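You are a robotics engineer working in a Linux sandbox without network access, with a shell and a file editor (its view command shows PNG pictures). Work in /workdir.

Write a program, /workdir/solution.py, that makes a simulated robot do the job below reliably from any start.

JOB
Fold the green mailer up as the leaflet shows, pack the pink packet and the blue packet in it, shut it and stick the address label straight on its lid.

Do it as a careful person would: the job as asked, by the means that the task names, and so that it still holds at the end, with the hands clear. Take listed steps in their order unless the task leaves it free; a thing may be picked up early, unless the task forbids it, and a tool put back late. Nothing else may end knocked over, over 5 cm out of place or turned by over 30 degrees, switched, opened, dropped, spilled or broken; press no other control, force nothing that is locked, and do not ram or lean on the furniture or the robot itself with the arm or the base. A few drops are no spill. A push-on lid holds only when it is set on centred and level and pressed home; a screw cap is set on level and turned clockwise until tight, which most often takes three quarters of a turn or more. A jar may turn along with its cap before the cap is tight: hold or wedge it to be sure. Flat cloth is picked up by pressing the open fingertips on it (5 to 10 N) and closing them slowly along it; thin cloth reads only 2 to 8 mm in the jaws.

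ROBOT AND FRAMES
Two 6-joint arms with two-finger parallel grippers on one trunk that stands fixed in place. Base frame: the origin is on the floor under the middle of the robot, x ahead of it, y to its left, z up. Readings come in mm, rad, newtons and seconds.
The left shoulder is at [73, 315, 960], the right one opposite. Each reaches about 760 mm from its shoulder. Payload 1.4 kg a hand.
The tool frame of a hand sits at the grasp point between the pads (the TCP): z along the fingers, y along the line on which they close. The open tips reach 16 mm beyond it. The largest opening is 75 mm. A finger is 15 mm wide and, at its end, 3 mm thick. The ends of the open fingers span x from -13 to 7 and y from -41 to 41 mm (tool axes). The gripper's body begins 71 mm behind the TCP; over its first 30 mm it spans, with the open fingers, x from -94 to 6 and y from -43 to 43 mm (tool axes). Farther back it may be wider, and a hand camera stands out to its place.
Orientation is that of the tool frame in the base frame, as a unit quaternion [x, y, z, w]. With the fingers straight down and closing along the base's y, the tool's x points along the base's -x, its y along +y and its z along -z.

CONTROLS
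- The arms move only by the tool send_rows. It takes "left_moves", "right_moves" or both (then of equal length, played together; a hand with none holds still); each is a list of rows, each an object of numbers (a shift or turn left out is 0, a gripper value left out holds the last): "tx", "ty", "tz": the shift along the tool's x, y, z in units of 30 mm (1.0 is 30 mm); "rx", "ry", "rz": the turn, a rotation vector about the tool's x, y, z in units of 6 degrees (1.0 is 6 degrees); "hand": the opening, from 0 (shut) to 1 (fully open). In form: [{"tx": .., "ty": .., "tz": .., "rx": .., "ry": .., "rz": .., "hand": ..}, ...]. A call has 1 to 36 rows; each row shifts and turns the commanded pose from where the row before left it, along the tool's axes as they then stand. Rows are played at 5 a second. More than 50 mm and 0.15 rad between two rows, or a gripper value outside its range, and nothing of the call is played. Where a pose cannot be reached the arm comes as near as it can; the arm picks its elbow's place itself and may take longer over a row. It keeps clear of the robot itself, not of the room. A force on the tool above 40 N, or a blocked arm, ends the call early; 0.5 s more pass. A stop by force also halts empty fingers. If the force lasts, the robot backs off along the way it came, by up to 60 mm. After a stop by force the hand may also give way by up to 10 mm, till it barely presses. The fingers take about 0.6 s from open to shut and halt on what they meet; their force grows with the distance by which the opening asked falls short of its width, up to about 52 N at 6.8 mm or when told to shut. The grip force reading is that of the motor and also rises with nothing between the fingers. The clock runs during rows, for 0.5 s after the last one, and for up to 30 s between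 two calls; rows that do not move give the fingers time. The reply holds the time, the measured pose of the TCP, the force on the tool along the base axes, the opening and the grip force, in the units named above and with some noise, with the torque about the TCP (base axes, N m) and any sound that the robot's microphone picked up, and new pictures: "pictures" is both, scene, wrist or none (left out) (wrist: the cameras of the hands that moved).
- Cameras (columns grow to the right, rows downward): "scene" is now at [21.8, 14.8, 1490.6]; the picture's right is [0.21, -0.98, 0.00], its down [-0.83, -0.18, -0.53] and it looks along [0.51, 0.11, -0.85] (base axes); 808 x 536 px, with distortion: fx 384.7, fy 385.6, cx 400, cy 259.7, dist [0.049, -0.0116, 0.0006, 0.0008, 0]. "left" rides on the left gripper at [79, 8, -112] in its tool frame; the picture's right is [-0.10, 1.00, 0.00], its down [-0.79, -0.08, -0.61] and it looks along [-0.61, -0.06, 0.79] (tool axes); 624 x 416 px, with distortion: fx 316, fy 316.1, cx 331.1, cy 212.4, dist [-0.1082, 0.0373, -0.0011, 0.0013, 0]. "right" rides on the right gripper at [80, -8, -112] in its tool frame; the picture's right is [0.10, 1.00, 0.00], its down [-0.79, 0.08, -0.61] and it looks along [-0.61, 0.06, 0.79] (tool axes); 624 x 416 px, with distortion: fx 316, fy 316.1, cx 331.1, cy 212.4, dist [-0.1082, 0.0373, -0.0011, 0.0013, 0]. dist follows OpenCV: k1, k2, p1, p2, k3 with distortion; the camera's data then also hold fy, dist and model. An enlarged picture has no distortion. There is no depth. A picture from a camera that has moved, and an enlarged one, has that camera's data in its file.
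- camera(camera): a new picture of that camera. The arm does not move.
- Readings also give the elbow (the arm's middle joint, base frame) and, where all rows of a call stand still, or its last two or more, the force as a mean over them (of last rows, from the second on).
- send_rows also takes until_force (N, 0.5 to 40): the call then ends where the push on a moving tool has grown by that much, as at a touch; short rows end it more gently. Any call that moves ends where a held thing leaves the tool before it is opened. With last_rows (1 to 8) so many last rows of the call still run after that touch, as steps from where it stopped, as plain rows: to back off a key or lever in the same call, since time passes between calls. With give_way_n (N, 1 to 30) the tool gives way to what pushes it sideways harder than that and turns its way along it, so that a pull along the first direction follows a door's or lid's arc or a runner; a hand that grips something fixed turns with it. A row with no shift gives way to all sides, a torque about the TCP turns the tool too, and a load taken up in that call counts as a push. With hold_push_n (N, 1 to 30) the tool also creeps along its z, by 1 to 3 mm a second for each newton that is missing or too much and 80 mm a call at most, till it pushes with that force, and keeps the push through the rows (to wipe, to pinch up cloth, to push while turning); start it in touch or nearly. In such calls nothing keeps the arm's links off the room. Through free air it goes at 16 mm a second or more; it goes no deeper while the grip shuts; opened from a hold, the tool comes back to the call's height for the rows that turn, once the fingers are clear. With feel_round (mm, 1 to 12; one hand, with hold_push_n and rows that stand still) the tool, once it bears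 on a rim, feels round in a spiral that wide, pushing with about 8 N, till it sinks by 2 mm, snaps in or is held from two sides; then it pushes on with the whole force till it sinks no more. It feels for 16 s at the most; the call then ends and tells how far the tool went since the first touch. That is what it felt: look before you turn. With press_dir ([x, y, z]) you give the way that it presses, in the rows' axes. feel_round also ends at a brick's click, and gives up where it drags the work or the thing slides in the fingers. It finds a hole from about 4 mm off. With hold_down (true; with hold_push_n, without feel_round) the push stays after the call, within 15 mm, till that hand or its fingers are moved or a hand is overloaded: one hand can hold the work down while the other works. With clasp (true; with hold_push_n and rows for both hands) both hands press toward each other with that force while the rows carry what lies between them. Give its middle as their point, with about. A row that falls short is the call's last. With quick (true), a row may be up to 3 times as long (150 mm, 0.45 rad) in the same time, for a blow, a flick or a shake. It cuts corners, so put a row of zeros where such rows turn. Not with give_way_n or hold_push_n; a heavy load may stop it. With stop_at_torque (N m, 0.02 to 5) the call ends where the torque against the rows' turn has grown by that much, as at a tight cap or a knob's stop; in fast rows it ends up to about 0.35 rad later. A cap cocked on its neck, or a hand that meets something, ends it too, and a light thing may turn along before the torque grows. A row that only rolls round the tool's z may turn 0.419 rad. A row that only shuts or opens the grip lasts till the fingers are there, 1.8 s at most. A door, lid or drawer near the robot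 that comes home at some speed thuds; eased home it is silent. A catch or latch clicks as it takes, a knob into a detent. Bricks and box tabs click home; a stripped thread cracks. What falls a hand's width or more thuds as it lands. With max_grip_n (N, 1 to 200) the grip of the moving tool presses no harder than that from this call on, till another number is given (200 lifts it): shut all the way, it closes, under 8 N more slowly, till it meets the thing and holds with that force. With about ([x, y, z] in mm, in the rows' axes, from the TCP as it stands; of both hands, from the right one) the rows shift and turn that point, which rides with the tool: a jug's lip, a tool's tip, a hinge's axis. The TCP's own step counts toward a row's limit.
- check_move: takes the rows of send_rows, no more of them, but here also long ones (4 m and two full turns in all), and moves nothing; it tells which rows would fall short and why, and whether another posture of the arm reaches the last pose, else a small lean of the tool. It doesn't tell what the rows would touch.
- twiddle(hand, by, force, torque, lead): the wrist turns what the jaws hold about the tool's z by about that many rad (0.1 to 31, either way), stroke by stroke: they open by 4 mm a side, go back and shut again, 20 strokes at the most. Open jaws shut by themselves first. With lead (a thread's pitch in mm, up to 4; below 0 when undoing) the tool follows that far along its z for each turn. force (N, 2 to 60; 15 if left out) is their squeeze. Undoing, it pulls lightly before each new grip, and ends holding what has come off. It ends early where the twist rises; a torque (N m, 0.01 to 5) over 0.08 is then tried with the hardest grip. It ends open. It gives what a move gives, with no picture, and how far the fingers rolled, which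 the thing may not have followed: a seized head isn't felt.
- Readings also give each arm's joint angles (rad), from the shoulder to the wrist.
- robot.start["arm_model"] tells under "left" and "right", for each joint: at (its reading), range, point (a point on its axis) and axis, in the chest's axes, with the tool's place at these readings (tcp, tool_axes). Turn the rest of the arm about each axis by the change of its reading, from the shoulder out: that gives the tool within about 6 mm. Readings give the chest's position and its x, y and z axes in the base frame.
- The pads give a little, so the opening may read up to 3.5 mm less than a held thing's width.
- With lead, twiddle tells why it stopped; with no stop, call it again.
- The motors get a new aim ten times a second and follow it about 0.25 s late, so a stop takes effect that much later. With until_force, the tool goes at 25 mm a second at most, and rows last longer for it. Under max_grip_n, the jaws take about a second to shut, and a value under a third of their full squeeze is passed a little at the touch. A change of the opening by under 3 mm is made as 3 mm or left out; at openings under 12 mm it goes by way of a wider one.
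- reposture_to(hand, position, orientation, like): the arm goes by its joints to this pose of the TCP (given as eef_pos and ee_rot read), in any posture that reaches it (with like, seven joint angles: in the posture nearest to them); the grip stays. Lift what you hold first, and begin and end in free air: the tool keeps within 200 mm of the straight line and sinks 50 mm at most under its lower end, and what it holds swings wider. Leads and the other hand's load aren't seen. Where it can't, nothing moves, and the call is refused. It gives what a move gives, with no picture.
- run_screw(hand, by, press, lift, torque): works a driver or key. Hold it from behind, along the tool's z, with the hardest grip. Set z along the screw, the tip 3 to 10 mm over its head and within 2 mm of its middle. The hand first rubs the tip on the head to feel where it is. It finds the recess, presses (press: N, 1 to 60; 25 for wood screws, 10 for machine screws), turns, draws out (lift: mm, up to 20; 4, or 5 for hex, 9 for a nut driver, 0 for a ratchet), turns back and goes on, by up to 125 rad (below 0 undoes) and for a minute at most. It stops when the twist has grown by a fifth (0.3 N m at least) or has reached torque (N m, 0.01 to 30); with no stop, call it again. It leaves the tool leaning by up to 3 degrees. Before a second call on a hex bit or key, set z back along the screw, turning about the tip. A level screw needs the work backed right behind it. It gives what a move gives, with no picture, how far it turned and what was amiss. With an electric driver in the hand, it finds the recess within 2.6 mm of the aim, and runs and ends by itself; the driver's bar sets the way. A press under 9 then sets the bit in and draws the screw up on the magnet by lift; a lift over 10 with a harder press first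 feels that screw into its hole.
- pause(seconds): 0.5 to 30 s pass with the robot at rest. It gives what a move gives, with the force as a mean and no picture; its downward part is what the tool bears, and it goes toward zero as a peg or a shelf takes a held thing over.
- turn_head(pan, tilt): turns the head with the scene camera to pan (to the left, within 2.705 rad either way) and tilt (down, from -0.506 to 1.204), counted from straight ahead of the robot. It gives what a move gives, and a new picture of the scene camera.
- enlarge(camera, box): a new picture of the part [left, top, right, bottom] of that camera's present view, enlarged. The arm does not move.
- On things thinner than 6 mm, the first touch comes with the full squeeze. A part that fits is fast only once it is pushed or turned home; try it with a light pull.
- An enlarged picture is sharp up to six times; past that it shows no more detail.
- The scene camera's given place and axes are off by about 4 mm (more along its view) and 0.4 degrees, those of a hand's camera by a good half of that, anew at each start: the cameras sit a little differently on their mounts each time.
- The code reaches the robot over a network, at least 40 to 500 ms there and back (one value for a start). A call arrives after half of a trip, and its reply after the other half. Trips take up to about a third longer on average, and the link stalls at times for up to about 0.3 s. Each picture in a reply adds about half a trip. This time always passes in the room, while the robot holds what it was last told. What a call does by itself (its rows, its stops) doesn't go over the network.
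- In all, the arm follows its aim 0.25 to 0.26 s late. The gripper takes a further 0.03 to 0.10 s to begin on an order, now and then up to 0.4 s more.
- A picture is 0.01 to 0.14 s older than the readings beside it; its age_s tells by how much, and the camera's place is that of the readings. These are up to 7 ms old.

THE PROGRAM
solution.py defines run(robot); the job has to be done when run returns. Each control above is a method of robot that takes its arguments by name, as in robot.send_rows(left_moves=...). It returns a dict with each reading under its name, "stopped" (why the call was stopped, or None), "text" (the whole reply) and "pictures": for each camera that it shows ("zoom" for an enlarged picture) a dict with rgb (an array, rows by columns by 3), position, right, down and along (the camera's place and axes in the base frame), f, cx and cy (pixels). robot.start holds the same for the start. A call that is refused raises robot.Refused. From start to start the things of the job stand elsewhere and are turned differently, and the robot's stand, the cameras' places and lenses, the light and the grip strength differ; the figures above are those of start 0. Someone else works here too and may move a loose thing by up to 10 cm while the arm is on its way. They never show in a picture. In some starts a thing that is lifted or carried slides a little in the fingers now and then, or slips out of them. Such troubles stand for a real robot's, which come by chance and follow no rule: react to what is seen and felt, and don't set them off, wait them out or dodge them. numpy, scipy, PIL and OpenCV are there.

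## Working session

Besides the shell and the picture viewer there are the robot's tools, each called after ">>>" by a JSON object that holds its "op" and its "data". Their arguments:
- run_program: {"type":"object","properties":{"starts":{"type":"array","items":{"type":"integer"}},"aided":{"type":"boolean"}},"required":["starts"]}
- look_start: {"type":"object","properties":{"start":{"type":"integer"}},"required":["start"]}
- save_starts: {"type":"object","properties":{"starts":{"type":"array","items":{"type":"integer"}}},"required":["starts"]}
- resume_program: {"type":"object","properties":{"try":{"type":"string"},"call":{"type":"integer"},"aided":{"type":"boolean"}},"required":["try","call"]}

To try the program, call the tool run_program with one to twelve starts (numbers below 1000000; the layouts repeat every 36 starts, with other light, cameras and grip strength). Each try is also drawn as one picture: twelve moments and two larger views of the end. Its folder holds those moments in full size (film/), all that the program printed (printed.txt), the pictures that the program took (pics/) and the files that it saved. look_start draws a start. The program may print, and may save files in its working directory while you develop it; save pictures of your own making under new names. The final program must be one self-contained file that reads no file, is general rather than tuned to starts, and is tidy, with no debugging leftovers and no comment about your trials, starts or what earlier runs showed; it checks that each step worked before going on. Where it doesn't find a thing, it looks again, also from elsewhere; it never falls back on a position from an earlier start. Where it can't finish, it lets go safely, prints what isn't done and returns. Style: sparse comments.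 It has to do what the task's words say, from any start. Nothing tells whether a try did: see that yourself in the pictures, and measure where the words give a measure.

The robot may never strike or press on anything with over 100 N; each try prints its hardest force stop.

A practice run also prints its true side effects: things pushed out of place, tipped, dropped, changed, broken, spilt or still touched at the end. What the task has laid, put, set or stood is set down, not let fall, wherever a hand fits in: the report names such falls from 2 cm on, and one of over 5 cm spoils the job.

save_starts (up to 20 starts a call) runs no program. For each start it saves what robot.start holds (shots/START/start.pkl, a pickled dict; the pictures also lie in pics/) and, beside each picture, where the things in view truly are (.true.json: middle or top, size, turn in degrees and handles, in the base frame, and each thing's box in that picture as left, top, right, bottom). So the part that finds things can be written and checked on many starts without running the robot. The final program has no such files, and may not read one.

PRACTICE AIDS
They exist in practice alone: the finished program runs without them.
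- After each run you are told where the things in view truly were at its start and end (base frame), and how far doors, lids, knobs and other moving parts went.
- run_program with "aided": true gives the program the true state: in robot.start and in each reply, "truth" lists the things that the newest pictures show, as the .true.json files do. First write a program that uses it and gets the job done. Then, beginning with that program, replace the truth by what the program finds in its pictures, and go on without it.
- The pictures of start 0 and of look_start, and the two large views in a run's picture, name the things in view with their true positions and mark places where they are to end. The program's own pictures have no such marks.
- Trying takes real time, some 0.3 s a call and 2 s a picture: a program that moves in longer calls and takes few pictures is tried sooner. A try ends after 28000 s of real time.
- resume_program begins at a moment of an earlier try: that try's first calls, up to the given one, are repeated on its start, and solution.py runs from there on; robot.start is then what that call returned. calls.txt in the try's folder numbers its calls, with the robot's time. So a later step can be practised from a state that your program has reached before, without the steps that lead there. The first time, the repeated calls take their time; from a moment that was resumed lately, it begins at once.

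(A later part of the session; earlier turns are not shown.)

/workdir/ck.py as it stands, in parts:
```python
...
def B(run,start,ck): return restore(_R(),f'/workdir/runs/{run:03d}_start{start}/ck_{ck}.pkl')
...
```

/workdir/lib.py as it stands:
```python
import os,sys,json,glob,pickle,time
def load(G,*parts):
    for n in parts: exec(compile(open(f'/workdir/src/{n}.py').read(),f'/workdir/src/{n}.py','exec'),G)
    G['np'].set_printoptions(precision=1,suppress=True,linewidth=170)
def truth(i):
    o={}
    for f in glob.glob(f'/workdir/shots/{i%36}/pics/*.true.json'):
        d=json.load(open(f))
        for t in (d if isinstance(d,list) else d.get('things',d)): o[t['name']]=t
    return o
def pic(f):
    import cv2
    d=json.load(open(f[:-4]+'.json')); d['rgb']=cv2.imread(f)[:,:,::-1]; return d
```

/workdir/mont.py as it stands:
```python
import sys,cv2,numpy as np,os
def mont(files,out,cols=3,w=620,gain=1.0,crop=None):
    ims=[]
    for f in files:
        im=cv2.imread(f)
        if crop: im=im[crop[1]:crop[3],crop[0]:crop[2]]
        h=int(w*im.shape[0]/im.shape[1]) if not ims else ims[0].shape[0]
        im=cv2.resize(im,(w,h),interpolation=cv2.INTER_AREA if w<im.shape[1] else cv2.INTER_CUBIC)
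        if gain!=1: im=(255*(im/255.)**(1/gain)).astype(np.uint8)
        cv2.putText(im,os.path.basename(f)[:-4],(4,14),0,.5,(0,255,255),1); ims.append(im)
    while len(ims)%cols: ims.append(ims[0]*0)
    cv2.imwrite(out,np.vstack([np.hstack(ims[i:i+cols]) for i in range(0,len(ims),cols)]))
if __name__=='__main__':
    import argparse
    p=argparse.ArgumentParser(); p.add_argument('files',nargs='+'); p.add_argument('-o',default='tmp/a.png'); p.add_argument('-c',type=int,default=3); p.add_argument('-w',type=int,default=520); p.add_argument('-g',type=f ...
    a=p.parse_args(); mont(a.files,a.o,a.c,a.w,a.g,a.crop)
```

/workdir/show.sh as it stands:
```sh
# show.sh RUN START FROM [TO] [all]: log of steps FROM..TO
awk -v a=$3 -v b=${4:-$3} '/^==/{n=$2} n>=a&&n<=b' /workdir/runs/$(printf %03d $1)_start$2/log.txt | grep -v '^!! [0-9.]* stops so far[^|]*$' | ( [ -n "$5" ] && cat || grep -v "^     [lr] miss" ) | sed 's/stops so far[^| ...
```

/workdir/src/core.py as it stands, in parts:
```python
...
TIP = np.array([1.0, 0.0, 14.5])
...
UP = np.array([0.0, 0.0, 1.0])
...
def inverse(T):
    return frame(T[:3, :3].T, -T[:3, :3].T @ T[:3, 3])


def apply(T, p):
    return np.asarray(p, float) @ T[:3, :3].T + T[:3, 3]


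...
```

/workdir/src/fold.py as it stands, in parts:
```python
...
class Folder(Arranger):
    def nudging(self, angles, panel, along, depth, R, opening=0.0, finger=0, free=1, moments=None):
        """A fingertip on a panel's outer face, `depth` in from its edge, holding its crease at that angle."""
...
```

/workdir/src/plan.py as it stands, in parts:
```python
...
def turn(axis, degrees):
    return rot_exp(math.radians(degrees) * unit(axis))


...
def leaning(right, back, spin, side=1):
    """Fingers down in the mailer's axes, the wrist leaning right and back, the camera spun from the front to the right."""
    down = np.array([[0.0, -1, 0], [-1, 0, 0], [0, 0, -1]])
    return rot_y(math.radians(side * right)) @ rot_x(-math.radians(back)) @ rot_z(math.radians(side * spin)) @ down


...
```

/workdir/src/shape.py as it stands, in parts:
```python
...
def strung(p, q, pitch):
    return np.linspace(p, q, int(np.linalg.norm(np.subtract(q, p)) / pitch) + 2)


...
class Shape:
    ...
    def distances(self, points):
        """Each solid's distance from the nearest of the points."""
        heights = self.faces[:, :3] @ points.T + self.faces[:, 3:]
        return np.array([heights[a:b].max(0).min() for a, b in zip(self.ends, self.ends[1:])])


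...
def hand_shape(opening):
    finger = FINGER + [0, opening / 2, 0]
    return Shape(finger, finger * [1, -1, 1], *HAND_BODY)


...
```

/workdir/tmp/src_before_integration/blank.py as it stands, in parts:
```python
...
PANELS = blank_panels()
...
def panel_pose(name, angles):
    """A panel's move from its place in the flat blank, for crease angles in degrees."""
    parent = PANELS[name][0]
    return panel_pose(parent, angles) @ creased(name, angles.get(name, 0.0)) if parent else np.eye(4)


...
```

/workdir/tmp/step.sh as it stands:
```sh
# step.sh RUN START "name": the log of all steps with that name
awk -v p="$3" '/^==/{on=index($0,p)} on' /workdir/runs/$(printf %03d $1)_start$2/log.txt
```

```bash
cd /workdir && sed -n 175,190p src/sight.py; for r in 83 90; do for d in runs/0${r}_start*; do s=${d#*start}; echo "$s $(sh tmp/step.sh $r $s 'raise the back' | awk '/plan raise/&&!p++{sub(/.*wall /,""); sub(/ \{.*/,""); printf "%s ",$0} /l miss/{sub(/.*miss /,""); sub(/ F.*extra/,""); sub(/read.*/,""); m[++n]=$0} /s[0-9]* bent/{match($0,/back=[0-9]*/); f=substr($0,RSTART,RLENGTH); match($0,/lid=[-0-9]*/); f=f" "substr($0,RSTART,RLENGTH); match($0,/tilt [-0-9]*/); f=f" "substr($0,RSTART,RLENGTH)} /look s/&&!l++{match($0,/back=[0-9]*/); g=substr($0,RSTART,RLENGTH)} END{printf "%s n=%d %s | %s",m[n],n,f,g}' | tr -s ' ' | tr -d ,)"; done; done;  W=170 sh show.sh 90 30 4 4 all | tail -32
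```

```text
            weighted = slopes.T / (1 + ((wanted - slopes @ step) * 4 / reach) ** 2)
            information = weighted @ slopes + np.diag(prior)
            step = np.linalg.solve(information, weighted @ wanted - prior * total)
        total += step
        place = nudge(step, middle) @ place
        angles.update({name: angles[name] + math.degrees(change) for name, change in zip(loose, step[6:])})
    seen, close = np.isfinite(view.sample(points[None])[0, :, 0]), np.abs(offsets) < 0.62 * reach * pixel
    stray = (view.green & ~view.covered(card_solids(place, angles))).sum() * pixel.mean() ** 2 / 100
    return Fit(place, angles, information, (seen & close).sum(), (seen & ~close).sum(), stray)


def reshaped(mask, how, cells):
    return cv2.morphologyEx(np.uint8(mask), how, cv2.getStructuringElement(cv2.MORPH_ELLIPSE, (cells, cells))) > 0


def packet_clues(colour):
12 [-5 33 2 80 27 7 27 186 15] [ 4.1 -10.3 2.7] [4.1] n=18 back=149 lid=-35 tilt 3 | 
13 [-5 31 6 78 26 7 27 186 15] [ 6. -11.1 -6.5] [5.] n=17 back=151 lid=-38 tilt 3 | 
14 [-5 26 -6 36 26 10 22 190 12] [ 4.9 -4.5 0.9] [5.] n=17 back=151 lid=-36 tilt 4 | 
15 [-5 34 14 92 29 12 28 185 15] [ 5.2 -2.6 5.3] [5.] n=18 back=152 lid=-39 tilt 3 | 
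16 [-5 33 14 86 26 5 31 184 16] [ 4.8 -6.8 4.8] [5.] n=18 back=149 lid=-36 tilt 3 | 
17 [-5 32 20 100 30 18 24 182 16] [ 2.6 -1.7 -1.2] [4.8] n=14 back=156 lid=-42 tilt 4 | 
18 [-4 33 15 58 27 8 31 184 15] [ 4.1 -12. -2.3] [4.8] n=17 back=149 lid=-35 tilt 3 | 
19 [-5 33 16 77 29 12 27 184 16] [ 2.4 -3.8 -0. ] [4.6] n=16 back=149 lid=-37 tilt 3 | 
20 [-5 32 7 89 26 5 29 184 15] [ 4. -7. -1.7] [4.9] n=19 back=151 lid=-37 tilt 4 | 
21 [-5 33 14 92 29 11 29 184 15] [ 5.7 -1.6 -5.6] [5.] n=14 back=151 lid=-39 tilt 3 | 
22 [-5 25 15 92 30 41 13 189 13] [ 5.4 -9. -10. ] [3.8] n=19 back=150 lid=-38 tilt 2 | 
23 [-5 25 -10 72 30 13 18 190 12] [ 5.7 -3.5 -2. ] [4.9] n=19 back=151 lid=-38 tilt 3 | 
24 [-5 28 4 60 28 17 23 188 14] [ 6. -7.8 -0.7] [3.1] n=19 back=147 lid=-35 tilt 2 | 
25 [-5 30 17 82 24 10 28 186 15] [ 6.2 -5.2 3.2] [5.] n=20 back=151 lid=-37 tilt 4 | 
26 [-5 32 15 89 30 9 29 185 15] [ 6.6 -9. 1.9] [5.] n=18 back=149 lid=-36 tilt 3 | 
27 [-5 31 11 74 24 9 28 186 15] [ 5.8 -10. 4.4] [3.] n=19 back=148 lid=-35 tilt 3 | 
28 [-5 26 -4 28 25 6 23 191 12] [ 5.7 -1.5 -1.7] [5.] n=14 back=152 lid=-40 tilt 3 | 
29 [-5 31 11 87 28 11 27 186 15] [ 4.7 -11.4 3. ] [2.7] n=22 back=148 lid=-37 tilt 1 | 
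30 [-5 29 -4 50 25 16 20 187 15] [ 0.1 -11.5 -3.1] [2.6] n=13 back=148 lid=-37 tilt 2 | 
31 [-5 31 18 96 26 10 29 184 16] [ 3.9 -8.9 1.4] [4.9] n=19 back=149 lid=-37 tilt 2 | 
32 [-5 33 3 77 25 13 26 186 15] [ -1.4 -16.6 -6.2] [4.1] n=17 back=150 lid=-40 tilt 1 | 
33  n=0 | 
34 [-5 34 15 99 30 7 30 184 16] [ 1.5 -4.6 1.1] [5.] n=19 back=153 lid=-39 tilt 4 | 
35 [-5 29 3 63 27 12 26 188 14] [ 3.7 -8.2 -8.5] [4.1] n=19 back=148 lid=-38 tilt 1 | 
     r miss [ 1.2 -1.8 -2.4] F [2.2 0.  0. ] extra [1.] read [ 7.   1.3 -4.4]
* s057 broken [399, -62, 792] -80 tilt 58 Lfe=-40 Lo=3 Rfe=-40 back=57 front=47 open [0.0, 2.1]
* s058 lifted [304, -59, 890] -84 tilt 52 Lfe=-40 Rfe=-40 back=24 front=64 open [0.0, 2.1]
* s059 down [370, -63, 742] -79 Lfe=-40 Rfe=-40 back=82 front=82 lid=-4 open [2.2, 2.1]
     l miss [-4.   4.3  2. ] F [ 3.7 -2.5 -0. ] extra [-0.4] read [ 5.6 -1.7 -2.6]
     r miss [-0.4 -1.3  2.1] F [ 3.7  0.  -1. ] extra [-0.] read [ 4.6 -0.5 -4.7]
     l miss [-3.6  3.5  1.4] F [ 5.7 -1.1 -0. ] extra [-0.7] read [ 4.9 -3.4 -1.6]
     r miss [-1.3 -1.   0.4] F [ 5.2  0.  -1. ] extra [-0.2] read [ 2.5  2.  -2.6]
     l miss [-0.5  2.3  1. ] F [ 7.  0. -0.] extra [-0.7] read [ 6.2  0.3 -1.5]
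     r miss [-1.5 -1.7 -1.2] F [ 6.2  0.  -1. ] extra [-0.4] read [ 4.5  3.1 -1.5]
     l miss [2.5 2.  0.7] F [ 7.  0. -0.] extra [-0.5] read [ 6.6 -0.  -1.7]
     r miss [-2.1 -1.  -2.8] F [ 5.3  0.  -1. ] extra [-0.6] read [ 3.8 -0.1 -6.7]
     l miss [-2.   1.2  2.1] F [ 9.5  0.  -0. ] extra [-0.7] read [ 9.8 -4.3 -0.2]
     r miss [-1.6 -0.9 -3.9] F [ 6.1  0.  -1. ] extra [-0.8] read [ 2.8  1.7 -1.1]
     l miss [ 5.5 -0.4  0.4] F [10.9 -0.  -0. ] extra [-0.2] read [13.6 -1.2  0.7]
     r miss [-2.4 -0.3 -6. ] F [ 5.6  0.  -1. ] extra [-1.1] read [ 3.6  1.  -3.9]
     l miss [ 3.8 -1.5  0.3] F [10.9 -0.  -0. ] extra [0.1] read [10.8 -1.3  1.5]
     r miss [-2.6 -0.3 -6. ] F [ 5.6  0.  -1. ] extra [-1.4] read [ 1.8  0.6 -0.9]
     l miss [10.4 -0.2  0.2] F [10.9 -0.  -0. ] extra [1.1] read [17.7 -5.1  3.7]
     r miss [-2.4 -0.1 -6.7] F [ 4.3  0.  -1. ] extra [-1.7] read [ 1.8  0.8 -5.9]
     l miss [ 9.1 -1.9 -0.6] F [10.9 -0.  -0. ] extra [1.9] read [15.3 -3.7  3.8]
     r miss [-2.6  0.3 -7.3] F [ 4.3  0.  -1. ] extra [-2.] read [ 1.6  0.8 -3. ]
     l miss [ 5.7 -6.  -2.4] F [10.9 -0.  -0. ] extra [2.4] read [13.  -1.9  1. ]
     r miss [ 2.5 -1.7 -5. ] F [ 4.3  0.  -1. ] extra [-1.7] read [0.2 0.8 1.1]
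     l miss [  1.8 -11.4  -3.6] F [10.9 -0.  -0. ] extra [2.6] read [12.1  1.1 -0.2]
     r miss [ 6.7 -2.4 -2.2] F [ 4.3  0.  -1. ] extra [-0.9] read [ 4.4  0.8 -4.2]
     l miss [ -0.  -10.9  -2.8] F [10.9 -0.  -0. ] extra [2.6] read [10.3  0.3  0.2]
     r miss [ 7.3 -2.9 -1.5] F [ 4.3  0.  -1. ] extra [0.] read [ 9.   1.9 -9.9]
     l miss [  0.1 -11.5  -3.1] F [10.9 -0.  -0. ] extra [2.6] read [10.8  1.9 -0.5]
     r miss [ 7.9 -3.3 -1.2] F [ 4.3  0.  -1. ] extra [1.] read [ 8.5  1.6 -9.4]
* s060 bent [363, -67, 743] -79 tilt 2 Lbe=-28 Lfe=-24 Rfe=-24 back=148 front=66 lid=-37 open [2.4, 2.2]
  look s061 455 6 [371, -61, 740] -80 true [370, -65, 741] -79 Rbe=-21 Rfe=-32
```

```bash
cd /workdir && for r in 83 90; do for d in runs/0${r}_start*; do s=${d#*start}; echo "$s $(sh tmp/step.sh $r $s 'lock the right' | awk 'function g(k){return match($0,k"=[-0-9]*")?substr($0,RSTART+length(k)+1,RLENGTH-length(k)-1):"."} function st(){return g("Ro")"/"g("Rt")"/"g("Ri")} /^==/{n++} n>1{exit} /plan roll/{sub(/.*wall /,""); sub(/ \{.*/,""); pl=$0} /glance/{a="b"g("back")" f"g("front")" e"g("Rbe")"/"g("Rfe")} / (up|over|rolled|squeezed|clicked) /{sub(/\]/,"",$NF); b=b" "substr($3,1,2)":"st()($3~/rolled|squ/?"("g("back")","g("front")" o"$NF")":"")} /seat/{p=$2} END{print pl,a,b,p}' | tr -d ,)"; done; done; W=170 sh show.sh 90 30 10 10 all | tail -32
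```

```text
12 [19 -25 20 35 0 90] b82 f. e84/86  up:./10/8 ov:./69/18 ro:./95/49(85. o39.2) sq:./70/110(86. o8.4) cl:./86/95 18
13 [19 -33 -5 42 4 84] b83 f. e83/81  up:./9/8 ov:./78/11 ro:./98/47(8686 o37.8) sq:./72/108(8686 o8.6) cl:./82/98 18
14 [19 -25 20 35 0 89] b80 f. e84/86  up:./9/8 ov:./70/16 ro:././52(84. o37.7) 
15 [19 -25 20 35 0 89] b80 f. e83/85  up:./9/8 ov:./76/13 ro:././56(84. o38.8) sq:./76/104(84. o8.8) cl:./80/100 18
16 [19 -25 20 35 0 89] b82 f. e83/83  up:./10/9 ov:./71/19 ro:./93/50(8586 o38.3) sq:./69/111(8586 o8.5) cl:./80/100 18
17 [22 -17 22 34 1 89] b83 f86 e83/84  up:./10/9 ov:85/./11 ro:./97/52(8686 o38.0) sq:./69/111(8686 o8.5) cl:./82/98 18
18 [19 -25 20 35 0 89] b79 f. e80/83  up:./9/8 ov:85/78/19 ro:./73/76(8286 o38.4) sq:./68/112(8386 o8.6) cl:./80/100 27
19 [20 -20 23 35 -1 90] b81 f. e83/85  up:./9/8 ov:./65/28 ro:./98/46(86. o38.2) sq:./74/106(86. o8.7) cl:./81/100 18
20 [18 -27 22 35 -2 90] b81 f. e83/83  up:./10/9 ov:./72/26 ro:././54(8587 o38.6) sq:./70/110(8586 o8.5) cl:./80/100 18
21 [19 -25 20 35 0 90] b81 f. e84/84  up:./10/8 ov:./66/21 ro:././54(84. o37.8) sq:./70/110(8486 o8.6) cl:./81/100 18
22 [19 -25 20 35 0 89] b81 f. e82/86  up:./9/8 ov:./71/15 ro:./97/46(86. o37.8) sq:./72/108(86. o8.6) cl:./80/100 18
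23 [19 -39 5 33 -10 35] b80 f. e84/86  up:./10/9 ov:./72/19 ro:././53(84. o38.2) sq:./69/111(84. o8.6) cl:./80/100 18
24 [19 -25 20 35 0 90] b79 f. e82/83  up:./10/9 ov:86/79/16 ro:./76/69(8287 o38.4) sq:./70/110(8387 o8.4) cl:./82/99 23
25 [19 -25 20 35 0 90] b81 f. e84/84  up:./9/8 ov:./63/27 ro:./93/54(85. o38.1) sq:./71/109(8587 o8.7) cl:./80/100 18
26 [19 -25 20 35 0 90] b84 f. e83/84  up:./10/8 ov:./77/11 ro:./98/47(86. o38.6) sq:./72/108(86. o8.5) cl:./80/100 18
27 [19 -25 20 35 0 90] b77 f. e83/84  up:./9/8 ov:85/73/22 ro:./60/.(80. o38.2) sq:./62/118(82. o8.3) cl:./70/110 30
28 [19 -25 20 35 0 90] b79 f. e80/84  up:./10/9 ov:./72/19 ro:./75/72(82. o37.7) sq:./72/108(83. o8.6) cl:./81/100 23
29    
30 [19 -25 20 35 0 90] b73 f. e82/83  up:./10/8 ov:86/61/36 ro:./39/100(75. o38.6) sq:./55/124(79. o8.3) cl:./63/117 30
31 [19 -25 20 35 0 90] b82 f. e83/84  up:./10/9 ov:./75/14 ro:./98/45(86. o38.4) sq:./74/107(86. o8.7) cl:./81/100 18
32 [19 -25 20 35 0 90] b81 f. e84/83  up:./10/9 ov:./66/17 ro:./94/47(8587 o37.7) sq:./70/110(8586 o8.5) cl:./81/99 18
33    
34 [19 -25 20 35 0 90] b83 f. e84/85  up:./10/9 ov:./78/11 ro:./98/47(86. o38.2) sq:./72/108(86. o8.5) cl:./82/99 18
35 [22 -13 25 33 4 90] b80 f. e84/84  up:./11/10 ov:86/83/12 ro:././71(84. o36.3) sq:./70/110(8487 o8.5) cl:./80/100 18
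     r miss [-3.  -1.  -1.1] F [ 0.8  0.  -0. ] extra [-0.4] read [ 2.8  0.9 -0.5]
     r miss [ 0.2 -1.1 -1.2] F [ 1.3  0.  -0. ] extra [-0.4] read [1.8 2.2 0.2]
     r miss [-0.8 -0.4 -2.1] F [ 1.5  0.  -0. ] extra [-0.6] read [1.5 1.8 0.1]
     r miss [-1.4 -1.8 -1.5] F [ 2.2 -0.  -0. ] extra [-1.] read [2.5 0.7 1.4]
     r miss [-1.7 -1.8  0.1] F [ 2.3 -0.  -0. ] extra [-1.] read [ 1.4 -1.8 -0.5]
* s082 up [422, 84, 741] -103 Lbe=82 Lfe=84 Ri=8 Rt=10 back=73 open [0.0, 69.6]
     r miss [-0.7  5.1 -1.6] F [ 3.2 -0.  -0. ] extra [-0.3] read [ 1.9  1.3 -0.2]
     r miss [ 0.3  3.1 -1.4] F [ 3.1 -0.4 -0. ] extra [-0.4 -0.3] read [ 4.7 -0.   0.6]
     r miss [ 2.8  1.  -2.5] F [ 3.5 -0.3 -0. ] extra [-0.1 -0.8] read [ 4.9 -0.2  1.3]
     r miss [ 1.5  2.1 -3.4] F [ 3.5 -0.3 -0. ] extra [-0.1 -1.2] read [ 4.2 -1.4 -0.7]
     r miss [ 0.8  4.7 -3.8] F [3.8 0.  0. ] extra [-0.  -1.2] read [5.2 0.6 2.4]
* s083 over [422, 84, 741] -103 Lbe=82 Lfe=84 Ri=36 Ro=86 Rt=61 back=73 open [0.0, 67.1]
     r miss [ 2.5  0.4 -2.3] F [3.6 0.9 0. ] extra [0.4 0.4] read [3.3 4.4 0.9]
     r miss [10.6 -1.3 -3.9] F [2.4 1.9 0. ] extra [1.5 0.3] read [1.9 4.  1.1]
     r miss [ 6.9 -1.  -5.2] F [2.4 1.9 0. ] extra [2.3 0.2] read [2.6 4.9 1.3]
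     r miss [ 5.7 -0.7 -4.8] F [2.4 1.9 0. ] extra [2.9 0.2] read [5.2 3.  1.9]
     r miss [ 9.4  2.9 -6. ] F [1.2 2.1 0. ] extra [3.  1.1] read [3.9 5.9 1.4]
     r miss [ 9.9  2.4 -5.7] F [1.2 2.1 0. ] extra [3.  1.8] read [3.4 5.4 1.2]
     r miss [ 8.9  1.1 -5.8] F [1.2 2.1 0. ] extra [3.  2.1] read [4.2 5.  1. ]
     r miss [ 8.5  0.4 -5.9] F [1.2 2.1 0. ] extra [3.  2.3] read [3.9 5.2 0.7]
     r miss [ 7.9  0.3 -6.1] F [1.2 2.1 0. ] extra [3.  2.4] read [4.9 4.3 0.9]
     r miss [ 7.8  0.3 -6.1] F [1.2 2.1 0. ] extra [3.  2.5] read [3.2 4.  0.8]
* s084 rolled [422, 84, 741] -103 Lbe=82 Lfe=84 Ri=100 Rt=39 back=75 open [0.0, 38.6]
* s085 squeezed [422, 84, 741] -103 Lbe=82 Lfe=84 Ri=124 Rt=55 back=79 open [0.0, 8.3]
  seat 18 [-3. -1. -6.] [-1.  1. 21.]
  seat 23 [-1.  1. -4.] [-3.  0. 27.]
  seat 27 [-1.  2. -1.] [-2.  2. 27.]
  seat 30 [-0.  1. -0.] [-3.  0. 31.]
* s086 clicked [422, 84, 741] -103 Lbe=82 Lfe=84 Ri=117 Rt=63 back=82 open [0.0, 9.0]
FAILED the tabs of a side wall did not click
* s087 failed [422, 84, 741] -103 Lbe=82 Lfe=84 Rbe=83 Rfe=85 Ri=72 Ro=52 Rt=38 back=82 open [0.0, 20.0]
  look s088 378 25 [423, 89, 740] -104 true [422, 84, 741] -103 Lbe=82 Lfe=84(88)
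```

```bash
cd /workdir
W=170 sh show.sh 90 29 8 8 all | tail -32; W=170 sh show.sh 90 29 5 7 | grep -E "plan|look|==";  W=250 sh show.sh 90 30 11 11; W=250 sh show.sh 90 27 11 12
```

```text
== 8 fold the right back ear | call 306 t 626.7 real 1453 cpu 30
  elsewhere fold an ear -5.0 2.0 [  2. -27.  -2.]
  plan move the box [1, 0, 0, 0, 0, 0] {}
  glance s069 203 21 [413, -17, 740] -87 true [411, -18, 741] -88 Lbe=82 Lfe=84 Rbe=-32 Rfe=-31 back=80 front=84(91) lid=-27
  look s070 443 1 [390, -26, 740] -92 true [388, -27, 741] -92 Rbe=-31 Rfe=-31
  plan fold an ear [38, -19, -47, -30, 20, 35, 1, 90] {'right fingers': (2, 1)}
  glance s071 352 5 [390, -26, 740] -92 true [388, -27, 741] -92 Lbe=82 Lfe=84 Rbe=-31 Rfe=-31 back=80 front=84 lid=-27
     r miss [-5.2  0.9  6.3] F [0.6 0.  0. ] extra [-0.9] read [ 3.4  0.  -0.3]
     r miss [-3.   0.9 11.2] F [0.6 0.  0. ] extra [-1.4] read [ 0.9 -0.6  0.2]
     r miss [-1.8  0.3 10.5] F [1.2 0.  0. ] extra [-1.7] read [ 3.2 -0.9  0.6]
     r miss [ 1.4 -1.9  9.7] F [1.2 0.  0. ] extra [-1.4] read [ 3.1  1.4 -0. ]
     r miss [ 5.6 -4.7  7.8] F [ 1.2  0.  -0. ] extra [-0.6] read [3.2 1.1 1.3]
     r miss [ 0.8 -7.5  8.5] F [ 1.2  0.  -0. ] extra [-0.5] read [ 0.3  0.8 -0.1]
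     r miss [ -2.6 -12.3   8.3] F [ 1.7  0.3 -0. ] extra [-0.9] read [2.4 1.8 2.7]
     r miss [  1.3 -11.4   8.7] F [ 1.7  0.3 -0.3] extra [-0.6] read [2.1 1.6 1.5]
     r miss [  3.5 -14.1  10.9] F [ 1.7  0.3 -0.8] extra [0.2] read [0.9 1.1 2.1]
     r miss [  5.3 -15.5  10.7] F [ 1.7  0.2 -1.2] extra [1.5] read [0.5 0.1 0.7]
     r miss [  4.1 -15.7  10.3] F [ 1.7  0.2 -1.2] extra [2.4] read [1.3 0.6 1.7]
     r miss [  1.  -15.3   7.6] F [ 1.7  0.2 -1.2] extra [2.7] read [ 0.7 -1.8  0.1]
     r miss [-1.7 -8.7  1.8] F [ 1.7  0.2 -1.2] extra [2.3] read [0.5 0.  3.3]
     r miss [-0.4 -5.6  0.5] F [ 1.7  0.2 -1.2] extra [2.3] read [-0.5 -0.5  1.5]
* s072 ear [388, -27, 741] -92 Lbe=82 Lfe=84 Rbe=123 Rfe=-31 back=42 front=84 open [0.0, 0.0]
  look s073 402 14 [390, -26, 740] -92 true [388, -27, 741] -92 Rbe=72 Rfe=-31
== 5 raise the back wall | call 190 t 393.6 real 733 cpu 15
  plan raise the back wall [-5, 31, 11, 87, 28, 11, 27, 186, 15] {'left joints': (6, 6)}
  plan break the back crease [41, 12, 104] {}
  look s062 463 3 [413, -17, 740] -87 true [411, -19, 742] -88 Rfe=-31
== 6 fold the left back ear | call 250 t 509.9 real 1188 cpu 21
  plan fold an ear [34, -9, -81, -24, 19, 34, 1, 93] {'left fingers': (1, 1)}
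  look s065 455 2 [413, -17, 740] -87 true [411, -18, 741] -88 Lfe=-40 Rfe=-31
== 7 fold the left front ear | call 280 t 569.1 real 1315 cpu 26
  plan fold an ear [35, 6, -53, -22, 20, 35, 1, 91] {'left fingers': (6, 4)}
  look s068 445 2 [413, -17, 740] -87 true [411, -18, 741] -88 Rfe=-31
== 11 lock the right side | call 435 t 993.7 real 2161 cpu 72
  elsewhere roll a side wall -6.0 -6.0 [28. 60. 17.]
  plan roll a side wall [19, -25, 20, 35, 0, 89] {'right card': (-6, 2)}
FAILED there is no room to roll a side wall
* s089 failed [422, 84, 741] -103 Lbe=82 Lfe=84 open [0.0, 42.0]
  look s090 377 26 [423, 89, 740] -104 true [422, 84, 741] -103 Lbe=82 Lfe=84(88)
== 11 lock the right side | call 453 t 1115.1 real 2395 cpu 59
  elsewhere roll a side wall -1.0 -1.0 [ 29. 102.  18.]
  plan roll a side wall [19, -25, 20, 35, 0, 90] {'right card': (-1, 2)}
  glance s091 352 5 [377, 111, 740] -59 true [379, 115, 741] -59 Lbe=81 Lfe=82 Rbe=84 Rfe=85(100) Ri=69(42) Ro=52 back=83 lid=-23
* s092 up [379, 115, 741] -59 Lbe=81 Lfe=82 Ri=69 Rt=39 back=82 front=86 open [0.0, 72.1]
* s093 over [379, 115, 741] -59 Lbe=81 Lfe=82 Rbe=84 Rfe=84 Ri=71 Ro=52 Rt=40 back=82 front=86 open [0.0, 69.2]
!! 1167.4 stopped in row 2 (right hand): the held thing left the tool
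* s094 rolled [380, 115, 741] -58 Lbe=81 Lfe=82 Rbe=123 Ri=116 Ro=74 front=86 open [0.0, 56.6]
* s095 squeezed [384, 116, 745] -56 tilt 2 Lbe=81 Lfe=82 Lo=2 Rbe=136 Ri=117 Ro=74 Rt=-2 open [0.0, 56.1]
FAILED a side wall does not close
* s096 failed [384, 116, 745] -56 tilt 2 Lbe=81 Lfe=82 Lo=2 Rbe=137 Ri=117 Ro=75 Rt=-2 open [0.0, 56.1]
!! 1197.0 stopped in row 2 (left hand): the force on the tool passed its limit at 46 N (the readings are from after the stop)
  look s097 458 10 [370, 123, 740] -60 true [371, 127, 741] -59 Lbe=81 Lfe=82 lid=-23
== 12 lock the right side | call 505 t 1211.9 real 2632 cpu 68
  elsewhere roll a side wall -13.0 -13.0 [  3. 112.  31.]
  plan roll a side wall [14, -19, 13, 41, 0, 89] {'right card': (-13, 2)}
FAILED there is no room to roll a side wall
* s098 failed [371, 127, 741] -59 Lbe=81 Lfe=82 lid=-23 open [0.0, 75.0]
  look s099 456 13 [370, 123, 740] -60 true [371, 127, 741] -59 Lbe=81 Lfe=82 lid=-23
```

```bash
cd /workdir && for r in 90; do for d in runs/0${r}_start*; do s=${d#*start}; for e in 'left back ear' 'right back ear' 'right front ear'; do echo "$s $(sh tmp/step.sh $r $s "$e" | awk 'function g(k){return match($0,k"=[-0-9]*")?substr($0,RSTART+length(k)+1,RLENGTH-length(k)-1):"."} /plan fold/{sub(/.*ear /,""); sub(/ \{.*/,""); pl=$1" "$2" "$3" "$4} /glance/{a="b"g("back")" f"g("front")} /miss/{sub(/.*miss \[/,""); o=o" "int($2)} / ear \[.*open/{b="b"g("back")" f"g("front")} END{print pl,a,"|",o,"|",b}' | tr -d ,)"; done; done; done; python3 mont.py runs/090_start29/s07[23]*.jpg  -c 2 -w 700
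```

```text
24 [50 -24 -32 -22 b. f. |  2 3 2 0 -2 -5 -9 -8 -7 -2 4 4 | b81 f.
24 [42 -30 -43 6 b81 f83 |  -2 -2 -2 -3 -5 -6 -7 -9 -11 -8 -5 0 | b78 f83
24 [35 4 -48 -20 b78 f83 |  -1 -1 -2 -4 -4 -4 -4 -1 3 6 | b78 f81
25 [41 -17 -51 0 b. f. |  1 3 2 0 -1 -1 -8 -12 -7 -2 3 | b82 f.
25 [55 -26 -18 16 b82 f81 |  -3 -2 -1 -2 -1 -2 -3 -3 -8 -9 -5 -1 2 | b80 f81
25 [32 6 -51 -28 b80 f81 |  2 2 0 -1 0 -1 -4 -4 -1 2 | b80 f84
26 [42 -30 -39 5 b. f. |  -4 -3 -4 -4 -8 -7 -7 -8 -12 -8 -4 0 | b82 f.
26 [36 -19 -56 8 b82 f82 |  -2 0 -1 0 -1 -2 -5 -10 -9 -4 -3 | b85 f82
26 [34 3 -49 -24 b85 f82 |  2 2 3 3 4 4 4 7 7 6 | b85 f85
27 [37 -23 -49 -29 b84 f. |  1 1 0 -1 0 -2 -10 -9 -11 -6 -8 -7 -4 -1 5 6 | b75 f.
27 [36 -20 -49 -30 b75 f80 |  3 5 4 6 6 0 -3 -5 -6 -10 -9 -7 -4 | b78 f80
27 [48 -9 -22 -26 b77 f80 |  2 2 2 2 2 1 0 0 0 1 | b77 f83
28 [44 -25 -34 -29 b. f94 |  2 2 0 -1 -3 -6 -10 -10 -5 -1 3 | b82 f94
28 [35 -14 -58 12 b82 f83 |  -4 -4 -4 -6 -6 -8 -9 -9 -9 -9 -6 -2 2 3 4 5 | b79 f83
28 [32 7 -54 -30 b79 f82 |  -1 -4 -6 -7 -6 -5 -4 0 4 8 8 | b79 f80
29 [34 -9 -81 -24 b. f. |  1 0 0 0 -1 -3 -8 -10 -8 -6 -1 -1 -2 | b80 f.
29 [38 -19 -47 -30 b80 f84 |  0 0 0 -1 -4 -7 -12 -11 -14 -15 -15 -15 -8 -5 | b42 f84
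29   |  | 
30 [37 -25 -48 -30 b85 f. |  0 0 -1 0 0 -5 -9 -6 -2 1 6 6 | b76 f.
30 [58 -23 -11 26 b76 f84 |  5 4 4 12 9 2 0 0 1 4 6 4 4 6 7 | b73 f84
30 [33 9 -58 -26 b72 f84 |  0 -1 -2 -3 -3 -3 -6 -4 -3 -1 | b72 f86
31 [34 -9 -86 -24 b. f. |  3 2 2 1 1 -3 -8 -10 -6 -2 | b82 f.
31 [41 -25 -40 6 b82 f81 |  -2 -1 -1 0 -3 -4 -8 -11 -7 -3 0 | b82 f81
31 [31 5 -50 -30 b82 f81 |  1 1 1 0 0 0 0 1 3 8 9 8 7 | b82 f84
32 [41 -19 -50 -1 b. f. |  2 5 5 3 5 5 2 0 0 1 6 | b82 f.
32 [51 -35 -14 3 b82 f84 |  -1 1 4 3 3 3 4 1 0 0 1 | b81 f84
32 [33 7 -53 -22 b81 f84 |  2 3 3 4 5 5 4 4 3 2 | b81 f84
33   |  | 
33   |  | 
33   |  | 
34 [52 -26 -30 -30 b94 f93 |  3 5 6 3 3 1 -2 -7 -7 -5 -3 -1 0 | b83 f93
34 [51 -34 -14 3 b83 f83 |  -2 0 0 0 0 -1 -2 -3 -7 -6 -4 -4 | b84 f83
34 [45 -9 -26 -19 b82 f82 |  2 2 4 6 7 5 6 5 6 7 6 | b82 f87
35 [52 -24 -25 -30 b. f. |  2 4 4 5 3 0 -5 -8 -4 0 | b81 f.
35 [42 -24 -40 10 b81 f84 |  -1 0 2 0 -3 -4 -10 -7 -4 -2 | b80 f84
35 [33 6 -53 -28 b80 f84 |  0 0 0 0 -1 -1 -2 -2 -3 -1 1 3 3 5 4 | b80 f83
```

View /workdir/tmp/a.png

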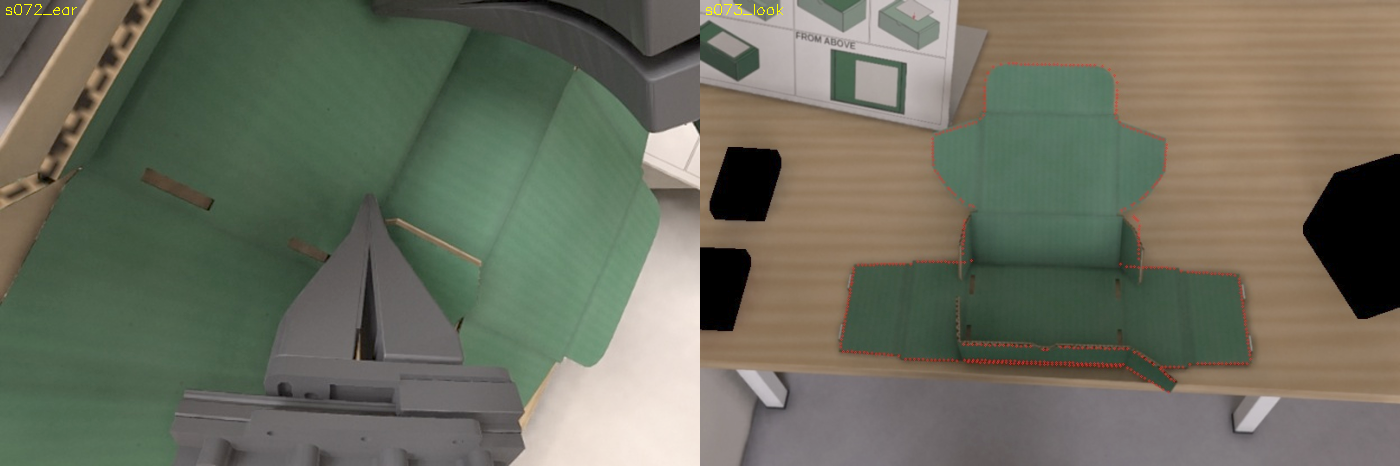

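```bash
cd /workdir && F=""; for s in 24 25 27 30 31 32; do for e in 'left back ear' 'right back ear'; do n=$(sh tmp/step.sh 90 $s "$e" | grep -o '^\* s[0-9]* ear' | cut -c3-6); F="$F $(ls runs/090_start$s/${n}_*)"; done; done; python3 mont.py $F -c 4 -w 440; sh tmp/step.sh 90 25 'left back ear' | cut -c1-120;  sh tmp/step.sh 90 27 'left back ear' | cut -c1-120
```

```text
== 6 fold the left back ear | call 220 t 433.6 real 1015 cpu 21
  elsewhere fold an ear -0.0 -0.0 [ 0. -5.  1.]
  plan fold an ear [41, -17, -51, 0, 20, 35, 0, 89] {'left fingers': (0, 1)}
  glance s055 342 6 [404, -4, 740] -89 true [402, -5, 741] -89 Lbe=-44 Lfe=-31 Rbe=-44 Rfe=-31 lid=-29
     l miss [-3.5  1.8 -4.1] F [ 0.5  0.  -0. ] extra [-0.6] read [ 1.8 -0.6 -1.7]
     l miss [-2.7  3.1 -6. ] F [1. 0. 0.] extra [-1.] read [ 3.   0.4 -1.8]
     l miss [-2.3  2.3 -7.2] F [ 1.2  0.  -0. ] extra [-1.3] read [ 2.3  0.  -1.5]
     l miss [ 2.  -0.6 -6.9] F [1.2 0.  0. ] extra [-1.] read [ 2.2  1.5 -1.2]
     l miss [ 5.5 -1.5 -6.1] F [ 1.2  0.  -0. ] extra [-0.1] read [ 1.6  1.9 -1.7]
     l miss [ 3.5 -1.5 -5.3] F [ 1.2  0.  -0. ] extra [0.4] read [ 1.4  0.  -1.6]
     l miss [-1.9 -8.2 -6.3] F [1.7 0.3 0.2] extra [0.] read [1.3 0.9 0.4]
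     l miss [  2.1 -12.5  -8.9] F [1.7 0.3 0.7] extra [0.5] read [ 1.   1.7 -1.4]
     l miss [ 2.2 -7.4 -5.4] F [1.7 0.3 1.1] extra [1.] read [ 1.3 -1.6  1.7]
     l miss [-0.2 -2.4 -3.3] F [1.7 0.2 1.2] extra [1.] read [ 2.2 -0.1  1.3]
     l miss [-1.5  3.2 -2.9] F [1.7 0.2 1.2] extra [0.7] read [2.6 1.  1.7]
* s056 ear [402, -5, 741] -89 Lbe=146 Lfe=-31 Rbe=-44 Rfe=-31 back=82 lid=-29 open [0.0, 0.0]
  look s057 454 1 [404, -4, 740] -89 true [402, -5, 741] -89 Lfe=-31 Rfe=-31
== 5 fold the left back ear | call 257 t 682.1 real 1464 cpu 28
  plan fold an ear [37, -23, -49, -29, 21, 36, 1, 90] {}
  glance s066 364 6 [379, -53, 740] -91 true [382, -49, 741] -91 Lbe=-20 Lfe=-32 Rbe=-20 Rfe=-32 back=84 lid=-22
     l miss [-4.4  1.2 -2.5] F [0.8 0.  0. ] extra [-0.7] read [ 5.2  0.4 -1.9]
     l miss [-2.3  1.1 -3. ] F [0.8 0.  0. ] extra [-1.] read [-0.1  0.4  0.1]
     l miss [-0.3 -0.3 -4.4] F [1.2 0.  0. ] extra [-1.1] read [ 2.3  0.1 -1.1]
     l miss [ 2.9 -1.4 -3.3] F [1.2 0.  0. ] extra [-0.6] read [ 2.3  1.8 -0.8]
     l miss [ 6.3 -0.6 -2.3] F [1.2 0.  0. ] extra [0.4] read [ 2.5  1.8 -1.8]
     l miss [ 2.3 -2.6 -2.7] F [1.2 0.  0. ] extra [0.7] read [ 2.2  1.2 -1.9]
     l miss [ -5.5 -10.   -3. ] F [1.7 0.3 0. ] extra [-0.3] read [ 1.5  1.7 -1.1]
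     l miss [-4.  -9.9 -3.5] F [1.7 0.3 0. ] extra [-1.1] read [ 0.5  2.1 -1.9]
     l miss [ -2.2 -11.   -5.8] F [1.7 0.3 0. ] extra [-1.5] read [ 0.1 -0.6 -1.9]
     l miss [ 6.5 -6.7 -9. ] F [1.7 0.3 0.4] extra [-0.1] read [ 2.   2.  -1.3]
     l miss [ 2.2 -8.8 -7.5] F [1.7 0.3 0.4] extra [0.3] read [ 1.9  0.9 -1.5]
     l miss [ 1.5 -7.7 -5.5] F [1.7 0.3 0.8] extra [0.7] read [ 0.3  3.3 -1.4]
     l miss [ 1.1 -4.6 -5. ] F [1.7 0.2 1.2] extra [0.9] read [ 0.4  1.  -1.4]
     l miss [-3.6 -1.   0.2] F [1.7 0.2 1.2] extra [0.3] read [2.2 0.1 1. ]
     l miss [-2.2  5.8  1.9] F [1.7 0.2 1.2] extra [-0.1] read [ 1.3  0.2 -0.4]
     l miss [-0.9  6.2  1. ] F [1.7 0.2 1.2] extra [-0.2] read [ 0.5 -0.5 -1.6]
* s067 ear [382, -50, 741] -91 Lbe=137 Lfe=-32 Rbe=-20 Rfe=-32 back=75 open [0.0, 0.0]
  look s068 454 1 [379, -53, 740] -91 true [382, -49, 741] -91 Rfe=-32
```

View /workdir/tmp/a.png

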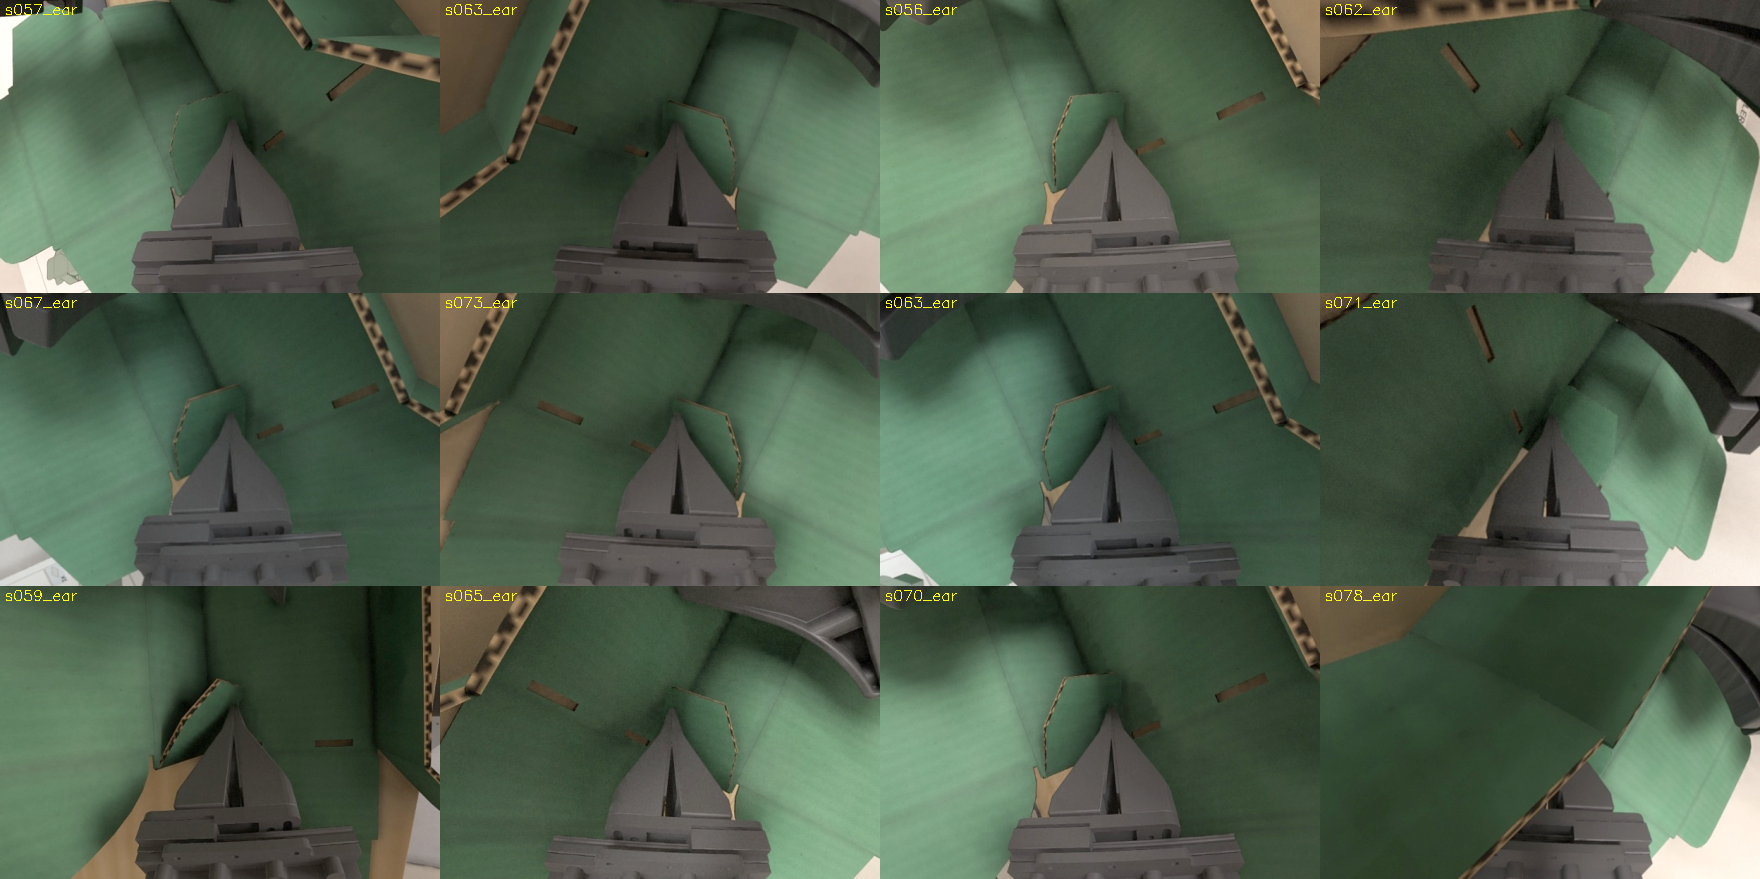

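```bash
cd /workdir && cat src/shape.py; cat > tmp/t4.py <<'E'
exec(open('/workdir/ck.py').read())
b=B(90,29,8); b.place=np.eye(4)
for wall,side,(right,back,spin,swing) in (('back',1,(38,-19,-47,-30)),('back',1,(41,-17,-51,0)),('front',1,(33,7,-53,-22))):
  ear=(wall+' ear',side); way=1 if wall=='back' else -1
  for angle in np.linspace(-31,145,11):
    R = turn(UP, -side * way * swing * (1 - angle / 145)) @ leaning(right, back, spin, side)
    A={**b.angles,ear: angle, wall: 90}; t=b.nudging(A, ear, way * 81, 17, R)
    P=inverse(panel_pose(ear,A))@t.pose; tip=apply(P,TIP)
    o=np.array(PANELS[ear][3],float); pts=np.concatenate([strung(p,q,1) for p,q in zip(o,np.roll(o,-1,0))]); pts=np.c_[pts,np.zeros(len(pts))]
    d=np.array([hand_shape(0).distances(apply(inverse(P),[p]))[:2].min() for p in pts])
    print(wall,'%4.0f'%angle,'depth %.1f off %.1f'%(139.5-tip[0],-tip[2]),'rim gap %.1f at'%d.min(),pts[d.argmin()])
E
python3 tmp/t4.py
```

```text
def block(x, y, z):
    return np.array([[a, b, c] for a in x for b in y for c in z], float)


def strung(p, q, pitch):
    return np.linspace(p, q, int(np.linalg.norm(np.subtract(q, p)) / pitch) + 2)


def thinned(points, pitch):
    return points[np.sort(np.unique((points / pitch).round(), axis=0, return_index=True)[1])]


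class Shape:
    """Convex solids, known by their faces and by points along their edges."""

    def __init__(self, *solids, pitch=22.0):
        self.solids = solids
        hulls = [ConvexHull(corners) for corners in solids]
        faces = [np.unique(hull.equations.round(4), axis=0) for hull in hulls]
        self.faces = np.concatenate(faces)
        self.ends = np.cumsum([0] + [len(f) for f in faces])
        edges = [strung(*hull.points[[s[i], s[i - 1]]], pitch) for hull in hulls for s in hull.simplices for i in range(3)]
        self.points = np.concatenate([*solids, thinned(np.concatenate(edges), pitch)])

    def distances(self, points):
        """Each solid's distance from the nearest of the points."""
        heights = self.faces[:, :3] @ points.T + self.faces[:, 3:]
        return np.array([heights[a:b].max(0).min() for a, b in zip(self.ends, self.ends[1:])])


FINGER = np.r_[block((-5, 6.5), (0, 2.5), [14.5]), block((-89, 24), (0, 30), [-50]), block((-89, 10), (0, 30), [-70])]
HAND_BODY = [block((-94, 8), (-43, 43), (-101, -71)), block((-76, -12), (-32, 32), (-200, -100)),
             block((62, 102), (-26, 26), (-135, -100)), block((-10, 70), (-8, 8), (-140, -125))]
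TRUNK = Shape(block((-100, 150), (-425, 425), (0, 855)), block((-100, 100), (-350, 350), (855, 1010)), pitch=2000)
DEPTH = 620
WALLS = [block((3, 400), (-2000, 400), (-700, 1500)), block((-1500, 400), (3, 400), (-700, 1500))]
PACKET = block((-41, 41), (-25, 25), (-9, 9))
LABEL = block((-50, 50), (-46, 46), (-0.5, 0))
SOLIDS = {"pink": PACKET, "blue": PACKET, "label": LABEL, "feeder": block((-64, 64), (-22, 100), (-110, 0))}


@lru_cache(None)
def hand_shape(opening):
    finger = FINGER + [0, opening / 2, 0]
    return Shape(finger, finger * [1, -1, 1], *HAND_BODY)


def panel_points(outline, pitch=7.0):
    outline = np.array(outline, np.float32)
    (u0, v0), (u1, v1) = outline.min(0), outline.max(0)
    inner = [(u, v) for u in np.arange(u0, u1, 3 * pitch) for v in np.arange(v0, v1, 3 * pitch)
             if cv2.pointPolygonTest(outline, (float(u), float(v)), False) > 0]
    rim = np.concatenate([strung(p, q, pitch)[1:] for p, q in zip(outline, np.roll(outline, 1, 0))])
    points = np.r_[rim, np.reshape(inner, (-1, 2))]
    return np.c_[points, np.full(len(points), CARD / 2)]


PANEL_POINTS = {name: panel_points(panel[3]) for name, panel in PANELS.items()}


@lru_cache(256)
def card_points(angles, without=()):
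    return np.concatenate([apply(T, PANEL_POINTS[name]) for name, T in folded(dict(angles)).items() if name not in without])
back  -31 depth 9.9 off 19.4 rim gap -0.4 at [139.5  92.4   0. ]
back  -13 depth 12.9 off 17.0 rim gap 0.8 at [139.5  91.4   0. ]
back    4 depth 15.2 off 13.6 rim gap 1.5 at [139.5  89.4   0. ]
back   22 depth 16.6 off 9.4 rim gap 1.6 at [139.5  88.4   0. ]
back   39 depth 17.0 off 5.2 rim gap 1.5 at [139.5  88.4   0. ]
back   57 depth 17.0 off 5.2 rim gap 3.3 at [127.4 111.2   0. ]
back   75 depth 17.0 off 4.9 rim gap 4.0 at [128.3 110.7   0. ]
back   92 depth 17.0 off 4.4 rim gap 4.7 at [129.1 110.2   0. ]
back  110 depth 17.0 off 3.5 rim gap 5.3 at [130.  109.7   0. ]
back  127 depth 17.0 off 2.5 rim gap 6.0 at [130.9 109.2   0. ]
back  145 depth 17.0 off 2.6 rim gap 2.0 at [85.4 93.6  0. ]
back  -31 depth 6.2 off 18.7 rim gap -6.0 at [139.5  95.4   0. ]
back  -13 depth 6.2 off 20.2 rim gap -2.7 at [139.5  95.4   0. ]
back    4 depth 10.0 off 19.1 rim gap -0.4 at [139.5  93.4   0. ]
back   22 depth 13.7 off 16.1 rim gap 0.9 at [139.5  91.4   0. ]
back   39 depth 16.1 off 11.4 rim gap 1.5 at [139.5  90.4   0. ]
back   57 depth 17.0 off 5.8 rim gap 1.2 at [139.5  89.4   0. ]
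back   75 depth 17.0 off 4.9 rim gap 4.6 at [139.5  85.4   0. ]
back   92 depth 17.0 off 4.6 rim gap 5.8 at [125.7 112.1   0. ]
back  110 depth 17.0 off 3.9 rim gap 6.0 at [127.4 111.2   0. ]
back  127 depth 17.0 off 2.9 rim gap 6.1 at [128.3 110.7   0. ]
back  145 depth 17.0 off 2.5 rim gap 2.4 at [85.4 88.6  0. ]
front  -31 depth 6.2 off 21.3 rim gap 3.9 at [ 139.5 -104.3    0. ]
front  -13 depth 6.4 off 20.5 rim gap 8.1 at [ 139.5 -104.3    0. ]
front    4 depth 10.3 off 17.4 rim gap 7.8 at [ 139.5 -104.3    0. ]
front   22 depth 13.4 off 13.1 rim gap 6.9 at [ 139.5 -104.3    0. ]
front   39 depth 15.6 off 9.9 rim gap 4.6 at [ 125.7 -112.1    0. ]
front   57 depth 16.8 off 6.5 rim gap 2.5 at [ 127.4 -111.2    0. ]
front   75 depth 17.0 off 4.7 rim gap 2.0 at [ 128.3 -110.7    0. ]
front   92 depth 17.0 off 5.0 rim gap 3.5 at [ 129.1 -110.2    0. ]
front  110 depth 17.0 off 5.0 rim gap 4.8 at [ 130.9 -109.2    0. ]
front  127 depth 17.0 off 5.0 rim gap 6.7 at [ 133.4 -107.7    0. ]
front  145 depth 17.0 off 5.5 rim gap 1.5 at [  90.2 -120.1    0. ]
```

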